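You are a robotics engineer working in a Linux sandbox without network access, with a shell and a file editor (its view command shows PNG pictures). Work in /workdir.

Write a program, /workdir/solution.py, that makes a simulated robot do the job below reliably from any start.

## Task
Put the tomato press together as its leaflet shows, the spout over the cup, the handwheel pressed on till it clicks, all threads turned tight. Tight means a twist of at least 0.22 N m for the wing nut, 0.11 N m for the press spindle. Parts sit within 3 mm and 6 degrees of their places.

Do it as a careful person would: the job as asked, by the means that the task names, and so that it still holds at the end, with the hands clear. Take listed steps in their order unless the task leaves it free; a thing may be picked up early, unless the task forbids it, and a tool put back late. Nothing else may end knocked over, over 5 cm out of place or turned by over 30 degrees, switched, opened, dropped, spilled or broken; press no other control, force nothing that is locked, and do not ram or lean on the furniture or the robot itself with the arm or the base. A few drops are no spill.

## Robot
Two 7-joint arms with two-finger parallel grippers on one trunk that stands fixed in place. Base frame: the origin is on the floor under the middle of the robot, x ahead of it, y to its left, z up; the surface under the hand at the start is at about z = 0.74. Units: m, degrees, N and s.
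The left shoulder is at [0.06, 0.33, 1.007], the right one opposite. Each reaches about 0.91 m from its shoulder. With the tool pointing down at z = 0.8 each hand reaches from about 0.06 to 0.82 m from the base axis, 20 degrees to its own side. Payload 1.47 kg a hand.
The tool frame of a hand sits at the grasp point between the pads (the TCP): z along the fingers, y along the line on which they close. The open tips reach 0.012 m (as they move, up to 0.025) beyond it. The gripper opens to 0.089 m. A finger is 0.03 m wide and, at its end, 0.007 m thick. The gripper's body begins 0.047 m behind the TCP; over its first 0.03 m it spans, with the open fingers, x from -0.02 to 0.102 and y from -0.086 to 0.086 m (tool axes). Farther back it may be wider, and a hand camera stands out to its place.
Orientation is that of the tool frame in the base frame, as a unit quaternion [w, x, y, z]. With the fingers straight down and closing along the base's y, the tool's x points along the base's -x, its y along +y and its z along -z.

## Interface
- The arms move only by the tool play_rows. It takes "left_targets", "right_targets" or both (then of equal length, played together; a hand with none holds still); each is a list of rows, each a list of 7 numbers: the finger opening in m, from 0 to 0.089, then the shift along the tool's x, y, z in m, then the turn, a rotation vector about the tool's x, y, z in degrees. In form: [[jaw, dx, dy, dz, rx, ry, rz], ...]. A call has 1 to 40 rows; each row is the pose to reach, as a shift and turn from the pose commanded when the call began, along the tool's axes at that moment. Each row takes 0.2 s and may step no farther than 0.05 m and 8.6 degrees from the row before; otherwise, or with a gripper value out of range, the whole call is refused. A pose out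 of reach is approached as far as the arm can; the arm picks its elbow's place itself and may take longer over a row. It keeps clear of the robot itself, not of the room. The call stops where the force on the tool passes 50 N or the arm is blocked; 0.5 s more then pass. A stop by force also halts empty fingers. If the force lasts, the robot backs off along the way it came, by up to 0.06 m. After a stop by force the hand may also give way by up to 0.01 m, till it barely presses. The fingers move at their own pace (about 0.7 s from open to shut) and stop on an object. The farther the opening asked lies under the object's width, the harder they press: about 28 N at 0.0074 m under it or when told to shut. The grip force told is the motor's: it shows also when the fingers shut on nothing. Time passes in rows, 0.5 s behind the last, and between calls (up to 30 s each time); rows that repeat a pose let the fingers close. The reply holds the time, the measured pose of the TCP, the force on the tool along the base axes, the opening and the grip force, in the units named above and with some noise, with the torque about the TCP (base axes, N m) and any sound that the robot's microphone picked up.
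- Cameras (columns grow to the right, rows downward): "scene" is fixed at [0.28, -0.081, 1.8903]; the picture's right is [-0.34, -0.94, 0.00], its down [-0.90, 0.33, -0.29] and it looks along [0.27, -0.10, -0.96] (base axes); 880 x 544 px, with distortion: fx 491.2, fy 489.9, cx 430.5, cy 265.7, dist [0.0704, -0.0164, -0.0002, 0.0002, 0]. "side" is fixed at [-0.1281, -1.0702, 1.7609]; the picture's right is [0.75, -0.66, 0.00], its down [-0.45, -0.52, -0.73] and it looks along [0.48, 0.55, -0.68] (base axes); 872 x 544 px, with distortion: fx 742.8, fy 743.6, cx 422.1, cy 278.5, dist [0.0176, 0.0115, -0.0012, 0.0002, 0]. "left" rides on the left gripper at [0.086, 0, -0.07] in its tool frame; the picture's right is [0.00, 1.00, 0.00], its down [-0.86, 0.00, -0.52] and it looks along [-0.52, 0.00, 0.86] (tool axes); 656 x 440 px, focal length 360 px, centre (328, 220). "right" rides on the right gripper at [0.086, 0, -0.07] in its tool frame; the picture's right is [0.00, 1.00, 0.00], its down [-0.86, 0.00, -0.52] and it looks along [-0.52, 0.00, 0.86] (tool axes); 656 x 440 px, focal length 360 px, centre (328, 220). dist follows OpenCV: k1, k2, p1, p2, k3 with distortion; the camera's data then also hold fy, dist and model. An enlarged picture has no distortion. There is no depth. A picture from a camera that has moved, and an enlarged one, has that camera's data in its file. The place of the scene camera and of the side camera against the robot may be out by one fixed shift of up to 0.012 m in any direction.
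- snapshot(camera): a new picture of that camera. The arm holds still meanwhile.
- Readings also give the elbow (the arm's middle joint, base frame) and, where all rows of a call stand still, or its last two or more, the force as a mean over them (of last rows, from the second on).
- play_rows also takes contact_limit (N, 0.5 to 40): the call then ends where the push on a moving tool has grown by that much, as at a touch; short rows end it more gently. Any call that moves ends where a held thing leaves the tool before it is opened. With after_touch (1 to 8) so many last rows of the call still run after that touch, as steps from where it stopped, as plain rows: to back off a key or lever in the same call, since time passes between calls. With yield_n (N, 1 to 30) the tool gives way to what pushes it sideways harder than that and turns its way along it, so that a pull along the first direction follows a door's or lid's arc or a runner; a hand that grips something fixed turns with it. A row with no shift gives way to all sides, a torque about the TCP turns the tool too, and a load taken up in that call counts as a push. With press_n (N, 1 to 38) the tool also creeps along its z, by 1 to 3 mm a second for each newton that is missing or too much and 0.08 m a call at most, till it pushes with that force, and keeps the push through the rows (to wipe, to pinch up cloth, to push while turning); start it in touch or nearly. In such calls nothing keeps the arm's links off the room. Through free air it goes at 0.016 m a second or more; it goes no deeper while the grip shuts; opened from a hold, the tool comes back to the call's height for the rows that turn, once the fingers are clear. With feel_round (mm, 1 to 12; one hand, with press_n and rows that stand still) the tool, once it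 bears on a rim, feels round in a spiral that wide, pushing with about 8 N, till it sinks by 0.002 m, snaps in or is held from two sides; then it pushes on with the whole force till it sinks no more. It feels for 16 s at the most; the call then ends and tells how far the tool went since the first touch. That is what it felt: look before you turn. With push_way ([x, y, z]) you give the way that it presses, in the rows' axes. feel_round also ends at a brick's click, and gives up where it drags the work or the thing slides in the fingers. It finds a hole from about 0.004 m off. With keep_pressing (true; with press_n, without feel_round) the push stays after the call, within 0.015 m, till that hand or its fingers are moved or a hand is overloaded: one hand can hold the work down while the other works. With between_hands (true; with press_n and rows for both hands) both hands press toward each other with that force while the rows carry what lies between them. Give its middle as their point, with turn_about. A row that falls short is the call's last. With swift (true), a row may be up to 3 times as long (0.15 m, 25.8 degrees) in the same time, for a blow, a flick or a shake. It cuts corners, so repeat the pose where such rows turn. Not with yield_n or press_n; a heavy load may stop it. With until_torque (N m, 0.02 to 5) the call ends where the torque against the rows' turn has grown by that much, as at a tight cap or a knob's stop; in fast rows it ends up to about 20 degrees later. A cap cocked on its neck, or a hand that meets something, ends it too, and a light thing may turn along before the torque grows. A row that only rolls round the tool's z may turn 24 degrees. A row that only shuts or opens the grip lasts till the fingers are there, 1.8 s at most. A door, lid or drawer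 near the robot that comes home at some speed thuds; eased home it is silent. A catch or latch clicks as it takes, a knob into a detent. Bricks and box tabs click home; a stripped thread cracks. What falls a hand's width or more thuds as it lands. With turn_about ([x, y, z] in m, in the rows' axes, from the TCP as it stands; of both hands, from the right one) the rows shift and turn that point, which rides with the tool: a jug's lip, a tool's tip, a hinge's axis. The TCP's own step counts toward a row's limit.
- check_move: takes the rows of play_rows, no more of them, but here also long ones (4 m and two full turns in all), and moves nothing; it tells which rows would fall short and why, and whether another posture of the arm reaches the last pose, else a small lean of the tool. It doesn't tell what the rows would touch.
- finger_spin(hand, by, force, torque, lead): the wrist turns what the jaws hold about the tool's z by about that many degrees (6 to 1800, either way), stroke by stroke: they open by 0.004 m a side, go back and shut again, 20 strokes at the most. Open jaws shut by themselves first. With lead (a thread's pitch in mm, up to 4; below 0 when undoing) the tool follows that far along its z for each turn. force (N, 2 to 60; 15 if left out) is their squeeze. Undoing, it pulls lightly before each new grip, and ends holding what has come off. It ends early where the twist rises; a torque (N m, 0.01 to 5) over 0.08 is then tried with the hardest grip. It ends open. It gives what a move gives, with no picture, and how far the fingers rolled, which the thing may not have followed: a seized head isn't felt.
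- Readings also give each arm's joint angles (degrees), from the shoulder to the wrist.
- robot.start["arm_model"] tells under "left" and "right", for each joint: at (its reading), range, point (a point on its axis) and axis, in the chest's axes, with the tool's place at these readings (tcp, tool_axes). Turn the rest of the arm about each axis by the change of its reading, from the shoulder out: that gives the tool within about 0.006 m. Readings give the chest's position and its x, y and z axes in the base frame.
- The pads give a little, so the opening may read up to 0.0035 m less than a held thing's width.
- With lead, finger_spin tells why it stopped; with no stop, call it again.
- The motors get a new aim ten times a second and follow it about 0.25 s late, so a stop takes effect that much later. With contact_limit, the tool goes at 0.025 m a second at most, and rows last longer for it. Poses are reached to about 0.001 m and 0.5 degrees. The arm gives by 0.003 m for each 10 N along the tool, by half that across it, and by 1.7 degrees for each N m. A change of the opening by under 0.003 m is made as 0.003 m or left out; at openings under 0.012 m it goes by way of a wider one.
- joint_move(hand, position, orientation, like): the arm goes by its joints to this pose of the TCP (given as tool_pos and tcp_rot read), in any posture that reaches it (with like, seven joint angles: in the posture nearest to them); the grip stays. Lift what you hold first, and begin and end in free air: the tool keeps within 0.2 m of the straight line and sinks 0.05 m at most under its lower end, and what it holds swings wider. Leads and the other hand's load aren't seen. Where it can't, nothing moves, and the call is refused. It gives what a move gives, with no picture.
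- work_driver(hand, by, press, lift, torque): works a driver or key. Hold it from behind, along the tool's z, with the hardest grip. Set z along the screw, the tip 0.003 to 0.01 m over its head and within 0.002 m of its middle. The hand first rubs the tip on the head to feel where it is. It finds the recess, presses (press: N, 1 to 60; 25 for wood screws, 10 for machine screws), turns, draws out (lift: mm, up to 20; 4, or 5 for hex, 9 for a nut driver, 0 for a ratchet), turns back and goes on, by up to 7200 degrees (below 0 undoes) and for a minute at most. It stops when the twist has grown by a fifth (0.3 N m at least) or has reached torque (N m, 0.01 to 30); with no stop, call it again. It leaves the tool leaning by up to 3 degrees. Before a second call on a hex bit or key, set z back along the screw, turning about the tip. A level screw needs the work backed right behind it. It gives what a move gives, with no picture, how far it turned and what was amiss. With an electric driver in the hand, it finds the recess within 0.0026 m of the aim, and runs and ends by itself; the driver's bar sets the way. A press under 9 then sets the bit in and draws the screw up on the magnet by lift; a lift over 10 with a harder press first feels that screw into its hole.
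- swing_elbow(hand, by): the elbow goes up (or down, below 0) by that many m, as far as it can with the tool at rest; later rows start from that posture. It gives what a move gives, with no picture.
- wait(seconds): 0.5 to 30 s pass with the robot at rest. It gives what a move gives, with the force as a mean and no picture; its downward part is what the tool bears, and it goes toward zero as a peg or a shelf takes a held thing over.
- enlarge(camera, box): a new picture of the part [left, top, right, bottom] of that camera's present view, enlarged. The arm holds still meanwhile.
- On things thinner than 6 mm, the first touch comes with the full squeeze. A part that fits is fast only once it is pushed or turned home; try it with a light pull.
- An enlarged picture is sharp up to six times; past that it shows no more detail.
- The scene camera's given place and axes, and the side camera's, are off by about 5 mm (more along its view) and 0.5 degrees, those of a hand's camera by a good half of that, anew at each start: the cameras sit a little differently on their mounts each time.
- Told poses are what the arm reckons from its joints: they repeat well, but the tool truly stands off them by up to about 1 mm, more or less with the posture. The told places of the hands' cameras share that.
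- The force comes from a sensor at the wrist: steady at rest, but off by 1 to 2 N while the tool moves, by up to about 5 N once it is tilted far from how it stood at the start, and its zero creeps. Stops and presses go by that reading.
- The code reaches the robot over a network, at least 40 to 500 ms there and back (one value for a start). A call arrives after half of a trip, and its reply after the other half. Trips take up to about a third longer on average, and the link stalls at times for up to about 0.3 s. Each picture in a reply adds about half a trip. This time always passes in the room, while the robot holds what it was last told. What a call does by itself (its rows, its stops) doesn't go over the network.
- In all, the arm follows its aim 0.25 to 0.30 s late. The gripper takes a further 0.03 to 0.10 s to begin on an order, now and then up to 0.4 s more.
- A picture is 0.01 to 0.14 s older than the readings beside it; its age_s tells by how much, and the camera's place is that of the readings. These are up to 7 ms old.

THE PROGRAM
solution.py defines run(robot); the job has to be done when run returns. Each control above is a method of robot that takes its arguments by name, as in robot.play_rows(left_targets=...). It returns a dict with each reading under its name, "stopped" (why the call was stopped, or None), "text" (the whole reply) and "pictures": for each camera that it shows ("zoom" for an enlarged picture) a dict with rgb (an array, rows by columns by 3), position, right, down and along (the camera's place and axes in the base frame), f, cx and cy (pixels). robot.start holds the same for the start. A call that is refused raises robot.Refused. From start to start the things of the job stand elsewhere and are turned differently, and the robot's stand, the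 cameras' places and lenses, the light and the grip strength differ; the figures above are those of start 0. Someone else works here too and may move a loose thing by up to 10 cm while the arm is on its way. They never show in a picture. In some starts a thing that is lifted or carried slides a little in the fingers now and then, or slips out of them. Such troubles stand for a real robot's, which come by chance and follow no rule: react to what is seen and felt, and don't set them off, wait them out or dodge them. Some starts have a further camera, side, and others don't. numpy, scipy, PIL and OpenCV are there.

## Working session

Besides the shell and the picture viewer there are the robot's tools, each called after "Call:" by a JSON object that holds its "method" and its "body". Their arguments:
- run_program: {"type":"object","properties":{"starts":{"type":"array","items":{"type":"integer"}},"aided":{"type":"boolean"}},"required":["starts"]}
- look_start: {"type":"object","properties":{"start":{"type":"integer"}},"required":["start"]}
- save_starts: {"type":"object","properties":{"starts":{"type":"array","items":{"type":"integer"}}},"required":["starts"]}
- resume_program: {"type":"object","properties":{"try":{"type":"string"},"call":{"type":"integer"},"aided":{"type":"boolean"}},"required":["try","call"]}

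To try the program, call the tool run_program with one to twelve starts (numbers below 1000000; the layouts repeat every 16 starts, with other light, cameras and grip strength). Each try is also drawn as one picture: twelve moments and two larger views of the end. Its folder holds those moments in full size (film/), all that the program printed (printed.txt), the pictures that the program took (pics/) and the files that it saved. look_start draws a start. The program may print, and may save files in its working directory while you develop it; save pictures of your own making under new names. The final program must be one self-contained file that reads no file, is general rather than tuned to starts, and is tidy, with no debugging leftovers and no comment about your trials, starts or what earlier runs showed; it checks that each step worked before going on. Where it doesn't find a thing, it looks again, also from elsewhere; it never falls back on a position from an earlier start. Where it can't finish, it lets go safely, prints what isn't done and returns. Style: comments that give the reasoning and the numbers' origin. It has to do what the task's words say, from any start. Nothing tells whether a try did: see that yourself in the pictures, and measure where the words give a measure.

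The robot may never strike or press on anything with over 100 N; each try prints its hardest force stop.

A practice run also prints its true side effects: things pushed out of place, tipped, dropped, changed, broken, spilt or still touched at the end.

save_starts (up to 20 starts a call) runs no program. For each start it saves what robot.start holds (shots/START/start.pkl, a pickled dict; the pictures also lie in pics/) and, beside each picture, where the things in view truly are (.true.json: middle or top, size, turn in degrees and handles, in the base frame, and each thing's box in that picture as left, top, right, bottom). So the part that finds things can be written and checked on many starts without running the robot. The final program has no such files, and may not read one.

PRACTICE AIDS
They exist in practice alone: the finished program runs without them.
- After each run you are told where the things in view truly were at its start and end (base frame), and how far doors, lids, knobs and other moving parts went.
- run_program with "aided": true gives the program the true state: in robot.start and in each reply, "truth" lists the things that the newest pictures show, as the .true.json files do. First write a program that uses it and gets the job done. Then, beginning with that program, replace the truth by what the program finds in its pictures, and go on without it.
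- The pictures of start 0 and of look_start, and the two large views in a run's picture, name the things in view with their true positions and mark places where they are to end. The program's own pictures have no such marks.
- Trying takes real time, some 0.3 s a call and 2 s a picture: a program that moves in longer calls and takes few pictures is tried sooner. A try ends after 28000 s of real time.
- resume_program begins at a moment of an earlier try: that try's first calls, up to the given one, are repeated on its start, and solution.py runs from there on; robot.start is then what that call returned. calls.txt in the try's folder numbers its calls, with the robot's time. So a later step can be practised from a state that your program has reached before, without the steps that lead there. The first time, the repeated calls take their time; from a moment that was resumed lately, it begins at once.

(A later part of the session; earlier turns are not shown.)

```bash
cd /workdir; cat src/g_find.py; cat dev/harness.py dev/build.sh dev/ed.py dev/lg.sh
```

```text
# ---------------------------------------------------------------------------------------------
# What is where on the bench.
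# ---------------------------------------------------------------------------------------------
def paint_of(views, kind, frame):
    """'red', 'yellow', 'grey' or 'wood', from the hue of the part's faces against that of the table.

    Measured so, red paint lies over 0.8 in the red channel, the yellow pad under -1.2 in the blue
    one, and steel, white and black have about 0.85 more blue than red; the limits lie halfway."""
    points = apply(frame, kind.face[:, :3])
    hues = np.vstack([sample(view.colour, view.project(points))[view.shows(points)] - view.hand.table_colour
                      for view in views])
    if not len(hues):
        return None
    _, red, blue = np.median(hues, 0)
    return 'red' if red > 0.55 and blue > -0.8 else 'yellow' if blue < -0.7 else 'grey' if blue - red > 0.3 else 'wood'


def fit_resting(views, kind, frame, reaches):
    """Measure a part that keeps its height and its lean: (pose, share)."""
    middle = apply(frame, kind.middle)
    about_middle = shifted(frame, -middle)
    turns = kind.repeat or lean_of(frame) > 5
    return fit(views, kind.edges, lambda x: upright(*(middle + (x[0], x[1], 0)), x[2] if turns else 0) @ about_middle,
               (5, 5, 8), reaches)


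class Bench:
    """The things seen so far, and the ways to find them with the hands' cameras."""

    def __init__(self, robot):
        self.hands = [Hand(robot, side) for side in ('left', 'right')]
        self.parts = []

    def others(self, part):
        return [other for other in self.parts if other is not part]

    def obstacles(self, but=None):
        return Obstacles(self.others(but), ROOM)

    def park(self, hand):
        if norm((hand.pose - hand.home)[:3, 3]) > 20:
            hand.travel(hand.home, self.obstacles())

    def make_room_for(self, hand):
        for other in self.hands:
            if other is not hand:
                self.park(other)

    def find_base(self):
        """Find the base in a wide picture; its frame becomes the world frame."""
        # The wrists may start at the end of their range. They unwind high enough to clear the rods
        # and the leaflet even if the joints' way sinks by the 50 mm that it may.
        for hand in self.hands:
            hand.go(raised(hand.pose, max(0, 350 - hand.pose[2, 3])))
        for hand in self.hands:
            hand.swing_to(hand.home)
        unknown = Obstacles([], [block((280, 2000), (-2000, 2000), (0, 290))])
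        for (x, y), hand in itertools.product(((600, 100), (480, 250)), self.hands):
            hand.travel(hand.within_reach(aimed_at((x, y * hand.sign, 500), 0, tool_turn(0, 35))), unknown)
            view = hand.picture()
            hand.table_colour = np.median(view.colour[::4, ::4], (0, 1))
            sweep = Sweep([view], (x, 0), np.array([350, 500]), 3)
            for score, frame in sweep.peaks(BASE.edges[::2], turned_rests(BASE, np.eye(4))[::2], 3, 60):
                frame, share = fit_resting([view], BASE, frame, (6, 4, 3, 2))
                log('base?', score, share, frame[:3, 3], yaw_of(frame), paint_of([view], BASE, frame))  #DBG
                if score > BASE.score and paint_of([view], BASE, frame) == BASE.paint:
                    for each in self.hands:
                        each.to_world = inv(frame)
                    self.parts = [Part(BASE, np.eye(4), mounted=True)]
                    return
            hand.travel(hand.home, unknown)
        raise Trouble('the base of the press is nowhere to be seen')

    def calibrate(self, hand):
        """Measure the base from six sides. That tells where it is in this arm's readings, and how the
        camera really sits on the gripper; the fits of rod and hole leave about 1 mm for all errors."""
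        self.make_room_for(hand)
        target, views = np.array([-20, 0, 100.0]), []
        bearing = hand.bearing(target)
        for yaw, tilt, side in ((0, 0, 0), (-80, 25, 0), (-40, 40, 30), (0, 50, 0), (40, 40, -30), (80, 25, 0)):
            turn = upright(yaw=side) @ pose(turn=(0, -tilt, 0)) @ tool_turn(yaw - side)
            for more_tilt in range(0, 61, 5):
                tool = aimed_at(target, 340, upright(yaw=bearing) @ pose(turn=(0, -more_tilt, 0)) @ turn)
                if hand.reach_left(tool) > 10:
                    break
            hand.travel(hand.within_reach(raised(tool, max(0, 260 - tool[2, 3]))), self.obstacles())
            hand.go(hand.pose, hold=1)
            views.append(hand.close_up(BASE.edges[:, :3], 5))

        def base_for(x):
            hand.mount_error = pose(x[4:7], x[7:])
            return upright(*x[:4])

        frame, share = fit(views, BASE.edges, base_for, (5, 5, 2, 1, 3, 3, 3, 0.3, 0.3, 0.3),
                           (7, 7, 5, 4, 3, 2, 1.2, 0.7, 0.5, 0.4))
        log('calibrated', hand.side, share, frame[:3, 3], yaw_of(frame), hand.mount_error[:3, 3], turn_vector(hand.mount_error))  #DBG
        log([v.off for v in views])  #DBG
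        if share < 0.3:
            raise Trouble(f'the {hand.side} camera does not make out the base')
        hand.to_world = inv(frame) @ hand.to_world

    def overview(self, hand, shift):
        """Pictures straight down from 450 mm over this hand's half of the work area."""
        self.make_room_for(hand)
        views = []
        for x, y in ((-190, 120), (110, 120), (110, 380), (-190, 380)):
            tool = aimed_at((x + shift[0], y * hand.sign + shift[1], 450), 0, tool_turn(0, 31))
            hand.travel(hand.within_reach(tool), self.obstacles())
            hand.go(hand.pose, hold=1)
            views += hand.quarters()
        hand.table_colour = np.median([view.colour[::8, ::8] for view in views], (0, 1, 2))
        return views

    def sighting(self, sweep, views, kind, frames, others):
        """The best place in a sweep for a part of this kind that none of `others` takes up, or None."""
        taken = Obstacles(others)
        for score, frame in sweep.peaks(kind.edges[::2], frames, 6, max(12, kind.radius / 3)):
            if score < kind.score:
                break
            middle = apply(frame, kind.middle)
            foot = max(2, apply(frame, outline_balls(kind)[:, :3])[:, 2].min() + 2)
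            near = [view for view in views if view.shows(apply(frame, kind.face[:, :3])).any()]
            log(f'    {kind.name} score {score:.2f} at {middle.round()} free {taken.clearance(np.array([[*middle[:2], foot, 0]])):.0f}', near and paint_of(near, kind, frame))  #DBG
            if near and taken.clearance(np.array([[*middle[:2], foot, 0]])) > 0 and paint_of(near, kind, frame) == kind.paint:
                return fit_resting(near, kind, frame, (2.5, 1.5, 1))[0]
        return None

    def survey(self, views):
        """Find in these pictures whatever is not known yet."""
        fine, coarse = (Sweep(views, (0, 0), WORK_AREA + 20, cell) for cell in (1.25, 2.5))
        for kind in (LEAFLET, RACK, *LOOSE_KINDS):
            for rest in kind.rests:
                while self.lacks(kind):
                    sweep = coarse if kind.radius > 80 else fine
                    frame = self.sighting(sweep, views, kind, turned_rests(kind, rest), self.parts)
                    if frame is None:
                        break
                    self.parts.append(Part(kind, frame, mounted=kind in (LEAFLET, RACK)))
        log('survey', [(p.kind.name, p.middle[:2].round().tolist(), round(yaw_of(p.pose))) for p in self.parts])  #DBG

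    def lacks(self, kind):
        return sum(part.kind is kind for part in self.parts) < kind.count

    def take_stock(self, views=None):
        """Find all loose things afresh. If some are not seen, look again from other places."""
        for shift in ((0, 0), (-70, -60), (70, 60)):
            views = views or [view for hand in self.hands for view in self.overview(hand, shift)]
            if shift == (0, 0):
                self.parts = [part for part in self.parts if part.mounted]
            self.survey(views)
            if not any(self.lacks(kind) for kind in (LEAFLET, RACK, *LOOSE_KINDS)):
                return
            views = None

    def get_bearings(self):
        if not self.parts:
            self.find_base()
        views = []
        for hand in self.hands:
            self.calibrate(hand)
            views += self.overview(hand, (0, 0))
        self.take_stock(views)

    def view_from(self, hand, point, distance, turn):
        """Bring the camera about `distance` from a point, which then lies in the part of the picture
        that the fingers leave free."""
        obstacles, tool = self.obstacles(), aimed_at(point, distance, turn, 8)
        hand.jaws = OPEN
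        balls = gripper_balls(OPEN, tip_length(OPEN))
        for rise in range(0, 300, 15):
            goal = hand.within_reach(raised(tool, rise))
            joints = hand.posture(goal)
            if joints is not None and obstacles.clearance(np.vstack([placed_balls(goal, balls), hand.arm_balls(joints)])) > 25:
                break
        hand.travel(goal, obstacles)
        hand.go(hand.pose, hold=1)

    def look_again(self, hand, part, turn):
        """Measure a loose part from close by. If it is not where it was, search as far round as someone
        may have moved it, 100 mm. Tells whether it was found."""
        kind = part.kind
        for around in (20, 130, 20):
            self.view_from(hand, part.middle, max(175, 2.2 * (kind.radius + around)), turn if around < 100
                           else tool_turn(hand.bearing(part.middle), 20))
            if around < 100:
                views = [hand.close_up(apply(part.pose, kind.edges[:, :3]), around)]
                level = shifted(part.pose, -part.pose[:3, 3] * (1, 1, 0))
                frames = [upright(yaw=yaw) @ level for yaw in ((-6, -3, 0, 3, 6) if kind.repeat else (0,))]
            else:
                views, frames = hand.quarters(), [frame for rest in kind.rests for frame in turned_rests(kind, rest)]
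            half = around + kind.radius + norm((part.middle - part.pose[:3, 3])[:2]) + 5
            sweep = Sweep(views, part.pose[:3, 3], half, 2.0 if kind.radius > 80 else 1.0)
            frame = self.sighting(sweep, views, kind, frames, self.others(part))
            if frame is not None:
                log(f'  seen {kind.name} moved by {(apply(frame, kind.middle) - part.middle).round(1)}')  #DBG
                part.pose = frame
                if around < 100:
                    part.pose, share = fit_resting(views, kind, frame, (1, 0.6, 0.4))
                    log(f'  share {share:.2f} camera off {views[0].off.round(2)}')  #DBG
                    shot(views[0], kind, part.pose, 'look')  #DBG
                    return True
            elif around > 100:
                break
        return False

    def sits(self, hand, part, goal, least_share=0.3):
        """See whether the part sits within 3 mm of `goal`, from up to three sides, and note it if so."""
        kind, middle = part.kind, apply(goal, part.kind.middle)
        for swing in (0, 60, -60):
            self.view_from(hand, middle, max(175, 2.5 * kind.radius), tool_turn(hand.bearing(middle) + swing, 20))
            view = hand.close_up(apply(goal, kind.edges[:, :3]), 8)
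            turns = range(0, 180, 10) if kind is NUT else (0,)
            frame, share = max((fit_resting([view], kind, goal @ upright(yaw=turn), (3, 2, 1.2, 0.7, 0.4)) for turn in turns),
                               key=lambda found: found[1])
            log(f' mounted {kind.name} share {share:.2f} off {(frame - goal)[:3, 3].round(1)} yaw {wrap(yaw_of(frame) - yaw_of(goal)):.1f}')  #DBG
            shot(view, kind, frame, 'done')  #DBG
            if share > least_share and norm((frame - goal)[:3, 3]) < 3:
                part.pose, part.mounted = frame, True
                return True
        return False


import pickle, sys, os, time, traceback
np.set_printoptions(precision=2, suppress=True, linewidth=200)
_T0 = time.time(); _N = [0]; _SH = [0]
def log(*a): print(f'[{_N[0]}]', *[round(float(x), 2) if isinstance(x, (float, np.floating)) else x for x in a], flush=True)
def shot(view, kind, frame, tag):
    im = np.ascontiguousarray(view.rgb[..., ::-1]).copy()
    for x, y in view.project(view.edge_points(kind.edges, frame)[0]): cv2.circle(im, (int(round(x)), int(round(y))), 1, (0, 255, 0), -1)
    cv2.imwrite(f's{_N[0]:04d}_{kind.name.replace(" ", "")}_{tag}.jpg', im)
class Proxy:
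    def __init__(s, robot): s._r = robot; s.start = dict(robot.start); s.Refused = robot.Refused
    def __getattr__(s, name):
        f = getattr(s._r, name)
        def call(**kw):
            r = f(**kw); _N[0] += 1; s.last = r
            if r.get('heard'): log('HEARD', r['heard'])
            if r.get('truth'): s.truth = r['truth']
            return r
        return call
KINDS = {k.name: k for k in (BASE, LEAFLET, RACK, *LOOSE_KINDS)}
_I = [0]
def save(job, i, extra=None):
    if isinstance(i, int): _I[0] = i
    m = job.in_hand and (job.hands.index(job.in_hand[0].hand), job.parts.index(job.in_hand[1]), job.in_hand[0].grip.__dict__, job.in_hand[0].start, job.in_hand[0].goal, job.in_hand[0].drag)
    st = dict(call=_N[0], step=i, parts=[(p.kind.name, p.pose, p.mounted) for p in job.parts], held=job.held, extra=extra, index=_I[0], move=m,
              hands=[{k: getattr(h, k) for k in ('to_world', 'mount_error', 'table_colour', 'jaws', 'load', 'focal', 'size')} for h in job.hands])
    pickle.dump(st, open(f'state_{i}.pkl', 'wb')); log(f'STATE {i} call {_N[0]} t {job.hands[0].reply["t"]:.0f}/{job.hands[1].reply["t"]:.0f} cpu {time.process_time():.0f} real {time.time() - _T0:.0f}')
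def restore(robot, path):
    st = pickle.load(open(path, 'rb')); _N[0] = st['call']
    robot.start['pictures'] = {s: dict(f=360, rgb=np.zeros((440, 656, 3))) for s in ('left', 'right')}
    job = Job(robot); job.parts = [Part(KINDS[n], p, m) for n, p, m in st['parts']]; job.held = st['held']
    for h, d in zip(job.hands, st['hands']): h.__dict__.update(d)
    m = st.get('move'); _I[0] = st.get('index', 0)
    if m: job.in_hand = Move(0, job.hands[m[0]], Grip(**m[2]), *m[3:]), job.parts[m[1]]
    return job, st
real_run = run
def run(robot):
    sys.stdout = open('log.txt', 'w'); robot = Proxy(robot); job = None
    try:
        if not RESUME and 'experiment' not in globals(): real_run(robot)
        else:
            if RESUME: job, st = restore(robot, RESUME)
            else: job, st = Job(robot), None; job.get_bearings()
            if 'experiment' in globals(): experiment(job, robot, st)
            else:
                if not isinstance(st['step'], int): job.recover()
                for i in range(st.get('index', st['step']), min(LAST + 1, len(STEPS))):
                    save(job, i); job.do(STEPS[i])
                save(job, i + 1)
                if i == 15: job.withdraw()
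    except Exception as e:
        log('EXC', traceback.format_exc() if not isinstance(e, Trouble) else e)
        if job: save(job, 'end')
    log('END real', time.time() - _T0, 'cpu', time.process_time())
    sys.stdout.close(); sys.stdout = sys.__stdout__
#!/bin/bash
# usage: build.sh [resume_state|-] [last_step] [experiment file]
cd /workdir; R=${1:--}; [ "$R" = - ] && R=None || R="'/workdir/runs/$R'"
{ cat src/[a-h]_*.py; echo "RESUME = $R; LAST = ${2:-99}"; cat dev/harness.py; [ -n "$3" ] && cat $3; } > solution.py; python3 -c "import solution"
def sub(f,a,b):
    f='/workdir/src/'+f+'.py'; s=open(f).read(); assert s.count(a)==1,(f,s.count(a),a); open(f,'w').write(s.replace(a,b))
def cut(f,a,b,new):
    f='/workdir/src/'+f+'.py'; s=open(f).read(); i=s.index(a); j=s.index(b,i) if b else len(s); open(f,'w').write(s[:i]+new+s[j:])
#!/bin/bash
# lg.sh run_dir from_state [grep -v pattern]
awk -v s="STATE $2 " 'index($0,s){f=1} f' /workdir/runs/$1/log.txt | grep -Ev "${3:-zzzz}" | sed -e 's/stopped in row/SR/; s/ (\(left\|right\) hand): the force on the tool changed.*/ touch/' -e 's/  */ /g' | cut -c1-170
```

```bash
cd /workdir; cat src/h_job.py
```

```text
# ---------------------------------------------------------------------------------------------
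# The job.
# ---------------------------------------------------------------------------------------------
@dataclass
class Thread:
    pitch: float
    torque: float    # the twist aimed for in N m: twice what counts as tight, since the reading chatters
    hold: float      # the finger tips' height over the part's origin while they turn it,
    width: float     # what they hold there,
    gap: float       # and the opening that clears the part on the way back


@dataclass
class Step:
    kind: Kind
    place: tuple      # where the part's origin comes to rest when it is lowered
    entry: float      # how far over that place it first meets what takes it
    push: float       # the force that counts as a touch: more would turn the part in an off-centre grip
    drop: float = 0   # it is let go this much higher, where the fingers would otherwise touch down first
    thread: Thread = None


# The leaflet's order. Heights follow from the parts' sizes, stacked on the pedestal or the base plate.
STEPS = (
    Step(CUP, (RING_X, 0, 12), 4, 3), Step(SIEVE, (RING_X, 0, 56), 14, 3, 8),
    Step(PAN, (0, 0, 80), ROD_TOP - 80, 2), Step(TRAY, (0, 0, 84), 4, 2), Step(BASKET, (0, 0, 88), 13, 2),
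    Step(PLATE, (0, 0, 88), 71, 4), Step(PAD, (0, 0, 164), 7, 6),
    *(Step(TUBE, (0, y, 84), ROD_TOP - 84, 6) for y in (ROD_Y, -ROD_Y)),
    Step(BEAM, (0, 0, 188), ROD_TOP - 188, 4),
    *(Step(WASHER, (0, y, 204), ROD_TOP - 204, 3, 5.5) for y in (ROD_Y, -ROD_Y)),
    *(Step(NUT, (0, y, 213.5), 1, 4, thread=Thread(1.5, 0.44, 13.2, 4, 52)) for y in (ROD_Y, -ROD_Y)),
    Step(SPINDLE, (0, 0, 202.5), 2, 4, thread=Thread(4, 0.22, 45.5, 30, 40)), Step(WHEEL, (0, 0, 239.7), 12, 3))
THREAD_TURNS = 5                        # from where nut or spindle takes to where it seats: 7.5 and 20 mm
RUBS = (1.0, 1.0, 1.6, 1.6, 2.4, 3.2)   # radii of the circles that search for a hole; parts have about 1 mm of play
TRIES = 5                               # for each step


def about_pads(hand, motion):
    """A motion about the middle of the pads' grip, 8 mm behind the tips, in the tool frame."""
    centre = upright(z=tip_length(hand.opening) - 8)
    return centre @ motion @ inv(centre)


class Job(Bench):
    def __init__(self, robot):
        super().__init__(robot)
        self.troubles = (Trouble, robot.Refused)
        self.in_hand = None   # the move under way and its part
        self.held = None      # that part's pose in the tool frame

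    def take(self, move, part):
        """Grip and lift a part that has just been measured."""
        hand, grip, kind = move.hand, move.grip, part.kind
        part.pose = move.start
        hand.set_jaws(grip.gap)
        hand.travel(raised(part.pose @ grip.tool, LIFT), self.obstacles(), feel=True)
        hand.go(hand.pose, hold=1)
        # A last look from just above, where the camera's own errors count least.
        view = hand.close_up(apply(part.pose, kind.edges[:, :3]), 5)
        frame, share = fit_resting([view], kind, part.pose, (2, 1.2, 0.7, 0.4))
        log(f'  low look share {share:.2f} shift {(frame - part.pose)[:3, 3].round(1)}')  #DBG
        shot(view, kind, frame, 'low')  #DBG
        if share < 0.2 or norm((frame - part.pose)[:3, 3]) > 3:
            raise Trouble(f'the {kind.name} is no longer where it was')
        part.pose, tool = frame, frame @ grip.tool
        hand.mind_elbow(tool, self.obstacles())
        hand.settle(raised(tool, LIFT))
        if hand.move(raised(tool, 2), pace=3, contact_limit=4):
            raise Trouble(f'the fingers met something on their way to the {kind.name}')
        hand.settle(tool)
        miss = (inv(tool) @ hand.pose)[:3, 3] * (1, 0, 1)   # along y the jaws draw the part to their middle
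        hand.set_jaws(grip.width - 8)                       # 7.4 mm under the width gives the full squeeze
        log(f'  gripped {hand.opening:.1f} (want {grip.width}) miss {miss.round(1)} force {hand.force.round(1)}')  #DBG
        if not hand.holds(grip.width):
            raise Trouble(f'the jaws closed to {hand.opening:.0f} mm on the {kind.name}')
        # The pads also set the part square to themselves.
        self.held = pose(-miss) @ inv(grip.tool)
        self.held = about_pads(hand, pose(turn=(np.degrees(np.arcsin(self.held[1, 2])) * np.sign(self.held[2, 2]), 0, 0))) @ self.held
        hand.load, self.in_hand = placed_balls(self.held, outline_balls(kind)), (move, part)
        if not move.drag:
            hand.go(raised(tool, LIFT), pace=5)
            self.measure_held(hand, part)

    def measure_held(self, hand, part):
        """See whether the part has slid or swung in the fingers. The pads fix it sideways, better than a
        picture can; only a thin wall lets it sag that way. Changes within the picture's error are ignored."""
        kind, before = part.kind, self.held
        hand.go(hand.pose, hold=1)
        if not hand.holds(self.in_hand[0].grip.width):
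            raise Trouble(f'the {kind.name} is no longer in the fingers')
        view = hand.close_up(apply(hand.pose @ before, kind.edges[:, :3]), 6)
        found = np.zeros(6)

        def held_for(x):
            slide = x[:3] + x[3] * hand.pose[2, :3]
            return about_pads(hand, pose(slide, (x[4], x[5], 0))) @ before

        def frame_for(x):
            found[:] = x
            return hand.pose @ held_for(x)

        frame, share = fit([view], kind.edges, frame_for, (0.3, 0.5, 0.3, 3, 4 if hand.opening < 10 else 0.1, 4),
                           (4, 3, 2, 1.2, 0.7, 0.4))
        log(f'  held share {share:.2f} x {found.round(1)} width {hand.opening:.1f} F {hand.force.round(1)}')  #DBG
        shot(view, kind, frame, 'held')  #DBG
        if abs(found[3]) > 1.5 or norm(found[4:]) > 1.5:
            self.held = held_for(found * (1, 0, 1, 1, 1, 1))
        hand.load = placed_balls(self.held, outline_balls(kind))
        part.pose = hand.pose @ self.held

    def carry(self, hand, part, goal):
        hand.travel(goal @ inv(self.held), self.obstacles(part))
        self.measure_held(hand, part)

    def height_over(self, hand, goal):
        return (hand.pose @ self.held - goal)[2, 3]

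    def let_go(self, hand, part):
        part.pose = hand.pose @ self.held
        hand.load, self.in_hand, self.held = hand.load[:0], None, None
        hand.set_jaws(hand.opening + RELEASE)
        hand.go(hand.within_reach(raised(hand.pose, LIFT), 2), pace=8)

    def set_down(self, hand, part, spot):
        self.carry(hand, part, raised(spot, LIFT))
        hand.go(raised(spot, 12) @ inv(self.held), pace=8)
        hand.move(raised(spot, -4) @ inv(self.held), pace=1.5, contact_limit=2)
        log(f'  set down at {self.height_over(hand, spot):.1f}')  #DBG
        self.let_go(hand, part)

    def insert(self, hand, part, step, goal):
        """Lower the held part onto its mate and down to its seat.

        It may land on a rim, or on the ledge where a rod's thread ends. Then it is rubbed round in
        growing circles under a light push till it sinks, and the aim gives way to the side force."""
        self.carry(hand, part, raised(goal, step.entry + 10))
        hand.mind_elbow(goal @ inv(self.held), self.obstacles(part))
        aim, rubs, last = goal, 0, np.inf
        hand.settle(raised(aim, step.entry + 3) @ inv(self.held))
        free = hand.force
        for _ in range(20):
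            heights = [self.height_over(hand, goal)]
            while heights[-1] > (step.drop or -3):
                # The arm stops 0.3 s late, so rows are short wherever a touch is to be expected.
                heights.append(heights[-1] - (4 if step.drop + 12 < heights[-1] < step.entry - 17 else 1.2))
            stopped = hand.move(*(raised(aim, height) @ inv(self.held) for height in heights), contact_limit=step.push)
            height = self.height_over(hand, goal)
            log(f'  down -> {(hand.pose @ self.held - goal)[:3, 3].round(1)} entry {step.entry:.1f} F {(hand.force - free).round(1)} {stopped and stopped[:70]}')  #DBG
            if height < step.drop + 2.2:
                return
            rubs = rubs + 1 if height > last - 1.5 else 0
            if rubs == len(RUBS):
                break
            last, radius = min(last, height), RUBS[rubs]
            # The arm gives 0.6 mm for each newton. The turn lets either end of a part with two holes find its rod.
            pressed = raised(aim, height - 0.6 * step.push)
            circle = [shifted(pressed, radius * direction(a)) @ upright(yaw=np.degrees(radius / ROD_Y) * direction(a / 1.5)[1])
                      for a in range(0, 765, 45)]
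            stopped = hand.move(*(frame @ inv(self.held) for frame in (pressed, *circle, pressed)), hold=2, contact_limit=15)
            side = (hand.force - free) * (1, 1, 0)
            aim = shifted(aim, (hand.pose @ self.held - aim)[:3, 3] * (1, 1, 0) * (norm(side) > 1.5) + side / 8)
            log(f'  rub {radius} -> {(hand.pose @ self.held - goal)[:3, 3].round(1)} F {(hand.force - free).round(1)} aim {(aim - goal)[:2, 3].round(1)} {stopped and stopped[:70]}')  #DBG
        hand.move(raised(aim, step.entry + 10) @ inv(self.held), pace=4)
        raise Trouble(f'the {part.kind.name} stops {height:.0f} mm over its seat')

    def turning_range(self, hand, part, goal):
        """How far the held part can be turned either way about its axis at `goal`, to 60 degrees."""
        obstacles, limits = self.obstacles(part), []
        for way in (1, -1):
            for angle in range(0, 61, 5):
                tool = goal @ upright(yaw=way * (angle + 5)) @ inv(self.held)
                joints = hand.posture(tool) if hand.reach_left(raised(tool, 12)) > 3 else None
                if joints is None or abs(hand.twist(tool)) > 150 or obstacles.clearance(hand.arm_balls(joints)) < 10 \
                        or obstacles.clearance(placed_balls(tool, gripper_balls(OPEN // 2, tip_length(OPEN // 2)))) < 2:
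                    break
            limits.append(way * angle)
        return limits

    def start_thread(self, hand, part, step, goal):
        """Set a threaded part on and give it its first turn in the grip that it came in. Returns its pose."""
        first, last = self.turning_range(hand, part, goal)
        log(f'  turning range {first} {last}')  #DBG
        for _ in range(3):
            self.insert(hand, part, step, goal @ upright(yaw=first))
            start = hand.pose @ self.held
            hand.move(*(start @ upright(yaw=-angle) @ inv(self.held) for angle in range(0, first - last + 1, 5)), hold=2,
                      **hand.pushing(step.push))
            height = self.height_over(hand, goal)
            log(f'  turned {(hand.pose @ self.held - goal)[:3, 3].round(1)} F {hand.force} T {hand.torque}')  #DBG
            hand.rest(4, **hand.pushing(step.push, UP))
            log(f'  pulled {(hand.pose @ self.held - goal)[:3, 3].round(1)} F {hand.force} T {hand.torque}')  #DBG
            if self.height_over(hand, goal) < height + 2:   # a light pull does not lift it: the thread has taken
                return raised(goal, step.thread.pitch * (last - first) / 360) @ upright(yaw=last)
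        raise Trouble(f'the thread of the {part.kind.name} does not take')

    def screw_home(self, part, step):
        """Run a started thread down in half turns, with the fingers along its axis, and tighten it."""
        thread, hand = step.thread, self.nearer_hand(part)
        if not self.sits(hand, part, part.pose):
            raise Trouble(f'the {part.kind.name} is not on its thread')

        def tool(above=0.0):
            return hand.over((*step.place[:2], part.pose[2, 3] + thread.hold + above), thread.width, roll)

        def turn_left():
            return 360 * (THREAD_TURNS + (part.pose[2, 3] - step.place[2]) / thread.pitch)

        # Strokes end a quarter turn past the middle of the wrist's range, which leaves room to tighten.
        roll = (hand.bearing(part.middle) - yaw_of(part.pose) + 90) % 180 - 90 if part.kind.repeat else -90
        hand.jaws = thread.gap
        hand.travel(tool(25), self.obstacles())
        log(f'  screw {hand.side} lean {180 - lean_of(tool()):.1f} roll {roll:.0f}')  #DBG
        tight = False
        while not tight and turn_left() > -400:
            hand.settle(tool(), pace=5, within=0.6)
            start, zero = hand.pose, hand.torque[2]
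            hand.set_jaws(thread.width - 8)
            if not hand.holds(thread.width):
                raise Trouble(f'the jaws closed to {hand.opening:.0f} mm on the {part.kind.name}')
            # A free thread takes 0.04 N m. The stop comes 0.3 s late, so the stroke that may meet the seat is slow.
            stopped = hand.roll(90 - roll, 22.5 if turn_left() > 250 else 8, until_torque=0.1, **hand.pushing(3))
            log(f'  stroke left {turn_left():.0f} z {start[2, 3]:.1f} -> {hand.pose[2, 3]:.1f} w {hand.opening:.1f} F {hand.force} T {hand.torque} {stopped and stopped[:60]}')  #DBG
            tight = stopped and hand.tighten(zero + thread.torque)
            stroke = (yaw_of(inv(start) @ hand.pose) + 30) % 360 - 30
            part.pose = part.pose @ upright(z=-thread.pitch * stroke / 360, yaw=-stroke)
            hand.set_jaws(thread.gap)
            if not tight:
                back = 180 * round((roll + stroke) / 180 + 0.1)   # wings look the same after half a turn
                hand.roll(-back)
                roll += stroke - back
        hand.go(hand.within_reach(raised(hand.pose, 25)), pace=8)
        log(f'  tight {tight} left {turn_left():.0f}')  #DBG
        if not tight or turn_left() > 300:
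            raise Trouble(f'the {part.kind.name} ' + ('binds before it seats' if tight else 'does not come tight'))

    def press_home(self, part):
        """Press on the handwheel's hub with the shut fingers, harder and harder till it snaps on."""
        hand, top = self.nearer_hand(part), apply(part.pose, WHEEL_TOP * UP)

        def snapped():
            return any(word in each.heard for each in self.hands for word in ('snap', 'click'))

        hand.jaws = 0.0
        hand.travel(hand.over(top + 15 * UP, 0), self.obstacles())
        hand.settle(hand.over(top + 4 * UP, 0), within=0.6)
        if not hand.move(hand.over(top - 4 * UP, 0), pace=1.2, contact_limit=3):
            raise Trouble('the fingers do not feel the handwheel')
        log(f'  press {hand.side} lean {180 - lean_of(hand.pose):.1f} at {hand.pose[:3, 3]}')  #DBG
        for force in (15, 25, 32, 38):
            hand.rest(10, **hand.pushing(force))
            log(f'  pressed {hand.pose[:3, 3]} F {hand.force} {hand.heard}')  #DBG
            if snapped():
                break
        # press_n ends at 38 N. Plain rows add about 1 N for each mm, and the robot stops them at 50 N.
        for _ in range(8):
            if snapped() or norm(hand.force) > 46 or hand.move(raised(hand.pose, -1.5), hold=2):
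                break
            log(f'  pressed more {hand.pose[:3, 3]} F {hand.force} {hand.heard}')  #DBG
        hand.rest(10, **hand.pushing(1))   # eases off; the arm's aim lies far under the wheel by now
        hand.go(hand.over(top + 25 * UP, 0), pace=8)
        if not snapped():
            raise Trouble('the handwheel has not clicked')

    def nearer_hand(self, part):
        hand = min(self.hands, key=lambda each: norm(part.middle - each.shoulder))
        self.make_room_for(hand)
        return hand

    def fetch(self, part, plan):
        """Take a part the way that `plan()` says, planning anew whenever the part turns out to have moved."""
        move = plan()
        for _ in range(4):
            if move is None:
                raise Trouble(f'neither hand finds a way to take the {part.kind.name}')
            log(f' plan {part.kind.name} {move.hand.side} cost {move.cost:.1f} tilt {180 - lean_of(move.start @ move.grip.tool):.0f}/{180 - lean_of(move.goal @ move.grip.tool):.0f} at {move.grip.tool[:3, 3].round()} goal {move.goal[:3, 3].round()}')  #DBG
            self.make_room_for(move.hand)
            part.pose = move.start
            turn = move.start @ move.grip.tool
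            if lean_of(turn @ CAMERA_MOUNT) < 145:   # in this grip the camera would look too flat to search with
                turn = tool_turn(heading(turn[:3, 1]) + 90, 15)
            if not self.look_again(move.hand, part, turn):
                raise Trouble(f'the {part.kind.name} is not where it was')
            change = inv(move.start) @ part.pose
            if norm(change[:3, 3]) < 4 and norm(turn_vector(change)) < 10:
                move.start = part.pose
                self.take(move, part)
                return move
            move = plan()
        raise Trouble(f'the {part.kind.name} does not stay where it was seen')

    def stage(self, part, goals, hover):
        """Put a part where it can be mounted from, unless it lies well already."""
        others = self.others(part)
        if plan_move(self.hands, part, goals, hover, others):
            return
        move = self.fetch(part, lambda: part.kind is BEAM and plan_drag(self.hands, part, goals, hover, others)
                          or plan_stopover(self.hands, part, goals, hover, others))
        if move.drag:
            # The gripped end rides 3 mm up, so that the fingers stay off the table.
            path = [raised(frame, 3) @ move.grip.tool for frame in trailing(move, *move.drag)]
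            move.hand.go(raised(move.hand.pose, 3), *path, pace=8)
            self.let_go(move.hand, part)
            part.pose = move.goal
        else:
            self.set_down(move.hand, part, move.goal)

    def mount(self, step):
        """Fetch a part and put it in its place; a thread is only started. Returns the part."""
        kind, goal = step.kind, upright(*step.place)
        for hand in self.hands:
            hand.heard = ''
        part = Part(kind, goal)
        if self.lacks(kind) and self.sits(self.nearer_hand(part), part, goal, 0.5):
            self.parts.append(part)   # it slipped out of the fingers right into its place
            return part
        loose = [part for part in self.parts if part.kind is kind and not part.mounted]
        if not loose:
            raise Trouble(f'the {kind.name} is nowhere to be seen')
        goals = [raised(goal, step.drop) @ upright(yaw=yaw) for yaw in (range(0, 180, 15) if kind is NUT else (0,))]
        hover = step.entry - step.drop + 10
        part = min(loose, key=lambda part: abs(part.middle[1] - step.place[1]))
        self.stage(part, goals, hover)
        move = self.fetch(part, lambda: plan_move(self.hands, part, goals, hover, self.others(part)))
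        goal = raised(move.goal, -step.drop)
        if step.thread:
            goal = self.start_thread(move.hand, part, step, goal)
        else:
            self.insert(move.hand, part, step, goal)
        self.let_go(move.hand, part)
        if not self.sits(move.hand, part, goal):
            raise Trouble(f'the {kind.name} is not seen in its place')
        return part

    def recover(self):
        """After trouble: free the hands, and see where things are now."""
        for hand in self.hands:
            hand.rest(2)
            if not len(hand.load):
                hand.set_jaws(hand.opening + RELEASE)
                hand.move(hand.within_reach(raised(hand.pose, LIFT), 2), pace=8)
        if self.in_hand:
            move, part = self.in_hand
            if move.hand.holds(move.grip.width) and not move.drag:
                self.set_down(move.hand, part, move.start)
            else:
                self.let_go(move.hand, part)
                part.pose = shifted(move.start, (part.pose - move.start)[:3, 3] * (1, 1, 0))
            if self.look_again(move.hand, part, tool_turn(move.hand.bearing(part.middle), 20)):
                return
        if self.parts:
            self.take_stock()

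    def persist(self, action, *arguments):
        """Do something, and after any trouble tidy up and try again."""
        for attempt in range(TRIES):
            try:
                if attempt:
                    self.recover()
                return action(*arguments)
            except self.troubles as trouble:
                log('TROUBLE', trouble); save(self, f't{_N[0]}')  #DBG
                print(f'Trouble: {trouble}.')
        raise Trouble(f'{TRIES} tries have failed')

    def do(self, step):
        part = self.persist(self.mount, step)
        if step.thread:
            self.persist(self.screw_home, part, step)
        if step.kind is WHEEL:
            self.persist(self.press_home, part)

    def withdraw(self):
        """Put down what may still be in a hand, and take both hands away."""
        if self.in_hand:
            move, part = self.in_hand
            with contextlib.suppress(*self.troubles):
                self.set_down(move.hand, part, move.start)
        for hand in self.hands:
            with contextlib.suppress(*self.troubles):
                hand.set_jaws(hand.opening + RELEASE)
                self.park(hand)


def run(robot):
    job, left = Job(robot), list(STEPS)
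    try:
        job.persist(job.get_bearings)
        while left:
            save(job, len(STEPS) - len(left))  #DBG
            job.do(left[0])
            left.pop(0)
        print('The press is put together.')
    except Trouble as trouble:
        print(f'Giving up: {trouble}. Not done: {", ".join(step.kind.name for step in left)}.')
    job.withdraw()
```

```bash
cd /workdir; for s in 33 35 40 46; do echo == $s; grep -nE 'TROUBLE|HEARD|Giving|END' runs/022_start$s/log.txt | cut -c1-150; done; for s in 33 35 40 46; do echo == $s; grep -E 'held share' runs/022_start$s/log.txt | awk '{print}' | sed 's/  */ /g' | cut -c1-70 | awk -F'[][]' '{split($4,a," "); if (a[4]^2>2 || a[5]^2+a[6]^2>4) print}'; done
```

```text
== 33
121:[224] TROUBLE the tray stops 4 mm over its seat
156:[290] HEARD thud
157:[290] TROUBLE the part slipped out of the left hand
259:[487] TROUBLE the tube stops 13 mm over its seat
294:[543] TROUBLE the tube stops 12 mm over its seat
329:[601] TROUBLE the tube stops 9 mm over its seat
364:[659] TROUBLE the tube stops 9 mm over its seat
398:[722] TROUBLE the part slipped out of the right hand
432:[774] TROUBLE the tube stops 5 mm over its seat
469:[831] TROUBLE the tube stops 5 mm over its seat
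488:[861] TROUBLE the jaws closed to 9 mm on the tube
545:[990] TROUBLE the part slipped out of the left hand
774:[1534] HEARD snap
778:[1540] END real 4514.83 cpu 134.39
== 35
90:[171] TROUBLE the part slipped out of the left hand
153:[284] TROUBLE the plate is no longer where it was
457:[995] HEARD snap
461:[1001] END real 2993.37 cpu 111.88
== 40
195:[381] TROUBLE the right arm stopped: stopped in row 7 (right hand): the force on the tool changed by as much as was asked; the commanded pose now 
223:[445] TROUBLE the right arm stopped: stopped in row 8 (right hand): the force on the tool changed by as much as was asked; the commanded pose now 
251:[509] TROUBLE the right arm stopped: stopped in row 8 (right hand): the force on the tool changed by as much as was asked; the commanded pose now 
279:[573] TROUBLE the right arm stopped: stopped in row 8 (right hand): the force on the tool changed by as much as was asked; the commanded pose now 
307:[637] TROUBLE the right arm stopped: stopped in row 7 (right hand): the force on the tool changed by as much as was asked; the commanded pose now 
310:Giving up: 5 tries have failed. Not done: crossbeam, washer, washer, wing nut, wing nut, spindle, handwheel.
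312:[641] END real 1785.05 cpu 137.9
== 46
59:[109] TROUBLE the part slipped out of the right hand
292:[571] TROUBLE the thread of the wing nut does not take
311:[602] TROUBLE the part slipped out of the right hand
479:[1015] HEARD snap
483:[1021] END real 3119.46 cpu 94.55
== 33
[207] held share 0.44 x [ 0. 0. 0. -0.8 -1.2 1.7] width 4.8 F [ 1. 0.3
[262] held share 0.60 x [ 0. 0.2 0. -2.8 0. -1. ] width 4.8 F [ 0.4 0.
[581] held share 0.23 x [ 0. -0. 0. -1.6 -0. -2.2] width 17.9 F [-0.6 
[750] held share 0.40 x [ 0. -0. 0. -1.8 -0. -1.5] width 17.9 F [ 0.2 
[753] held share 0.54 x [ 0. 0. 0. -1.6 0. -1. ] width 17.9 F [ 0. -0.
[807] held share 0.46 x [ 0. 0. 0. -1.5 0. -0.9] width 17.3 F [-0.1 -0
[838] held share 0.57 x [ 0. 0.1 0. -3. 0. -2.1] width 17.3 F [ 0.2 -0
== 35
== 40
[208] held share 0.45 x [-0. 0.1 -0. 1.3 -2.3 -1.3] width 5.2 F [-0.2 
== 46
[886] held share 0.67 x [ 0. -0.1 0. -0.4 0. 2.1] width 30.0 F [-0.5 -
```

View /workdir/start0/pics/000_scene.png

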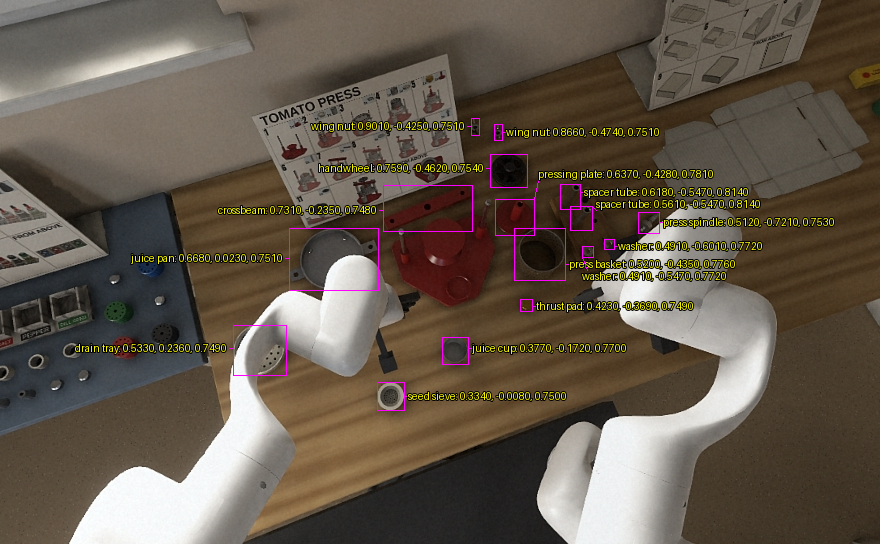

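```bash
cd /workdir; show(){ grep -n "\[$2\] TROUBLE" runs/022_start$1/log.txt | cut -d: -f1 | while read n; do sed -n "$((n-5)),$((n+8))p" runs/022_start$1/log.txt | sed 's/  */ /g' | cut -c1-130; done; echo; }; show 33 290; show 33 722; show 33 990; show 35 171; show 46 109; show 46 602; sed -n '288,291p' runs/022_start33/calls.txt | cut -c1-300;  sed -n '169,172p' runs/022_start35/calls.txt | cut -c1-300
```

```text
[276] travel left [-156. -201. 103.] top 163 lack 0 miss [ 0.4 0. -0.3] slack 32 elbow 391/403 armroom 153 q7 -30
[278] low look share 0.97 shift [-0.1 -0. 0. ]
[286] gripped 4.8 (want 4.8) miss [ 0.5 0. -0.5] force [0.1 0.8 0.3]
[289] held share 0.23 x [ 0. -0. -0. 0.1 0.5 -1.4] width 4.8 F [ 0.4 0.2 -2.1]
[290] HEARD thud
[290] TROUBLE the part slipped out of the left hand
[290] STATE t290 call 290 t 618/521 cpu 82 real 1128
Trouble: the part slipped out of the left hand.
[297] travel left [-167. -135. 152.] top 341 lack 0 miss [-0.3 -0.1 -0.3] slack 165 elbow 513/516 armroom 226 q7 12
[300] travel left [-159. -143. 376.] top 376 lack 0 miss [-0.7 0.5 -0.4] slack 69 elbow 528/529 armroom 393 q7 6
[306] travel right [-418. -576. 359.] top 394 lack 0 miss [ 1. -0.1 0.2] slack 243 elbow 452/537 armroom 545 q7 43
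[307] travel left [-228. 120. 346.] top 375 lack 0 miss [0. 0.1 0.6] slack 289 elbow 541/544 armroom 445 q7 32
[313] travel left [ 72. 120. 346.] top 346 lack 0 miss [ 0.2 0.3 -0.8] slack 69 elbow 509/511 armroom 286 q7 30
[319] travel left [ 72. 380. 346.] top 346 lack 0 miss [ 0.8 0.4 -0.3] slack 96 elbow 527/529 armroom 374 q7 -3

[709] seen tube moved by [ 0.8 -0.1 0. ]
[709] share 0.60 camera off [ 0.2 0.58 -0.42]
[711] travel right [ -7. -313. 170.] top 222 lack 0 miss [ 0.1 0.1 -0.4] slack 148 elbow 513/522 armroom 234 q7 18
[713] low look share 0.37 shift [ 0.3 -0.4 0. ]
[721] gripped 17.9 (want 18) miss [0.9 0. 0.4] force [ 0.2 -0.4 -0.2]
[722] TROUBLE the part slipped out of the right hand
[722] STATE t722 call 722 t 1442/1532 cpu 103 real 2203
Trouble: the part slipped out of the right hand.
[729] travel right [ -54. -316. 214.] top 214 lack 0 miss [ 0.7 -0.1 0.3] slack 220 elbow 554/555 armroom 289 q7 5
[731] tube score 0.88 at [ -7. -312. 135.] free 11 grey
[731] seen tube moved by [-0.3 0.9 0. ]
[731] share 0.64 camera off [ 0.08 0.32 -0.17]
[731] plan tube right cost 0.4 tilt 11/10 at [ -2. 0. 105.] goal [ 0. -94. 84.]
[732] travel left [-419. 546. 360.] top 395 lack 0 miss [-0.1 0.4 -0.6] slack 243 elbow 538/537 armroom 480 q7 -4

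[975] share 0.93 camera off [ 0.65 -0.43 -0.04]
[977] travel left [ 87. 163. 63.] top 216 lack 0 miss [-0.5 -0.7 -0.1] slack 20 elbow 308/363 armroom 115 q7 -61
[979] low look share 0.93 shift [-0.2 0.5 0. ]
[986] gripped 32.0 (want 32) miss [ 0.1 -0. -0.1] force [-0.3 -0.3 -0.1]
[989] held share 0.79 x [-0. 0.3 0. -1.2 -0. 0.3] width 32.0 F [-0.5 -0.2 -4.3]
[990] TROUBLE the part slipped out of the left hand
[990] STATE t990 call 990 t 2096/2013 cpu 125 real 2825
Trouble: the part slipped out of the left hand.
[997] travel left [ 44. 170. 213.] top 213 lack 0 miss [-0.9 -0.1 0.5] slack 114 elbow 454/509 armroom 205 q7 30
[999] crossbeam score 0.89 at [ 88. 159. 16.] free 52 red
[999] seen crossbeam moved by [ 3. -2.1 -0. ]
[999] share 0.97 camera off [ 0.43 -0.57 -0.19]
[999] plan crossbeam left cost 1.3 tilt 10/10 at [-0. -3. 28.] goal [ 0. 0. 188.]
[1000] travel right [-418. -576. 359.] top 394 lack 0 miss [0.5 0.1 0.4] slack 243 elbow 458/537 armroom 550 q7 41

[158] seen pan moved by [-0.3 -0.4 0. ]
[158] share 0.76 camera off [-0.88 0.19 0.18]
[160] travel left [-36. 261. 62.] top 203 lack 0 miss [-0.7 -0.7 0.5] slack 129 elbow 467/478 armroom 144 q7 30
[162] low look share 0.79 shift [0. 0.5 0. ]
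[170] gripped 28.1 (want 27) miss [ 0.4 -0. 0.4] force [-0.3 0.1 -0.2]
[171] TROUBLE the part slipped out of the left hand
[171] STATE t171 call 171 t 363/208 cpu 80 real 874
Trouble: the part slipped out of the left hand.
[178] travel left [ 14. 270. 201.] top 201 lack 0 miss [-0.2 -0.7 0.2] slack 144 elbow 516/523 armroom 252 q7 13
[180] pan score 0.90 at [ 55. 261. 12.] free 98 grey
[180] seen pan moved by [-0.5 -0.2 0. ]
[180] share 0.87 camera off [-1.06 0.45 0.2 ]
[180] plan pan left cost 0.4 tilt 0/0 at [-91. 0. 27.] goal [ 0. 0. 80.]
[181] travel right [-420. -475. 360.] top 395 lack 0 miss [-0.3 0.2 -0.2] slack 243 elbow 457/537 armroom 551 q7 41

[98] seen cup moved by [-0.3 -0.7 0. ]
[98] share 0.96 camera off [-0.68 -0.06 -0.25]
[100] travel right [-245. 111. 91.] top 150 lack 0 miss [0.1 0. 0. ] slack 55 elbow 398/428 armroom 206 q7 15
[102] low look share 0.97 shift [-0. 0.1 0. ]
[108] gripped 54.4 (want 56) miss [-0.1 -0. 0.1] force [-0.3 -0.2 0. ]
[109] TROUBLE the part slipped out of the right hand
[109] STATE t109 call 109 t 79/244 cpu 76 real 770
Trouble: the part slipped out of the right hand.
[116] travel right [-270. 71. 140.] top 140 lack 0 miss [0.1 0. 0.3] slack 180 elbow 496/519 armroom 257 q7 28
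[118] cup score 0.92 at [-244. 110. 60.] free 97 grey
[118] seen cup moved by [-0.2 -0.6 0. ]
[118] share 0.88 camera off [-0.53 -0.19 -0.39]
[118] plan cup right cost 0.0 tilt 0/0 at [ 0. 0. 56.] goal [-106. 0. 12.]
[119] travel left [-419. 445. 360.] top 396 lack 0 miss [ 0.9 -0.5 -0.3] slack 243 elbow 538/537 armroom 498 q7 3

[590] seen wing nut moved by [ 0.6 -0.8 0. ]
[590] share 0.94 camera off [-0.61 -0.31 -0.28]
[592] travel right [ -11. -438. 66.] top 86 lack 0 miss [-0.2 0. 1. ] slack 131 elbow 433/468 armroom 121 q7 -88
[594] low look share 0.96 shift [-0.2 0. 0. ]
[601] gripped 18.8 (want 20) miss [-0.2 0. 0.4] force [-0.6 -0.3 0.2]
[602] TROUBLE the part slipped out of the right hand
[602] STATE t602 call 602 t 1285/1317 cpu 89 real 1754
Trouble: the part slipped out of the right hand.
[609] travel right [ -59. -437. 96.] top 99 lack 0 miss [-0.1 -0.7 0.3] slack 252 elbow 533/534 armroom 249 q7 10
[611] wing nut score 0.89 at [ -17. -435. 16.] free 60 grey
[611] seen wing nut moved by [-5.3 0.9 0. ]
[611] share 0.95 camera off [-0.79 -0.16 -0.51]
[611] plan wing nut right cost 3.6 tilt 30/30 at [-1. 0. 32.] goal [ 0. 94. 214.]
[612] travel left [-419. 445. 360.] top 395 lack 0 miss [-0.4 0.2 -0.5] slack 243 elbow 534/537 armroom 498 q7 -10

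288 614.6 s play_rows
289 615.0 s enlarge
290 617.9 s play_rows
291 619.2 s play_rows
169 358.9 s play_rows
170 360.5 s play_rows
171 362.8 s play_rows
172 364.2 s play_rows
```

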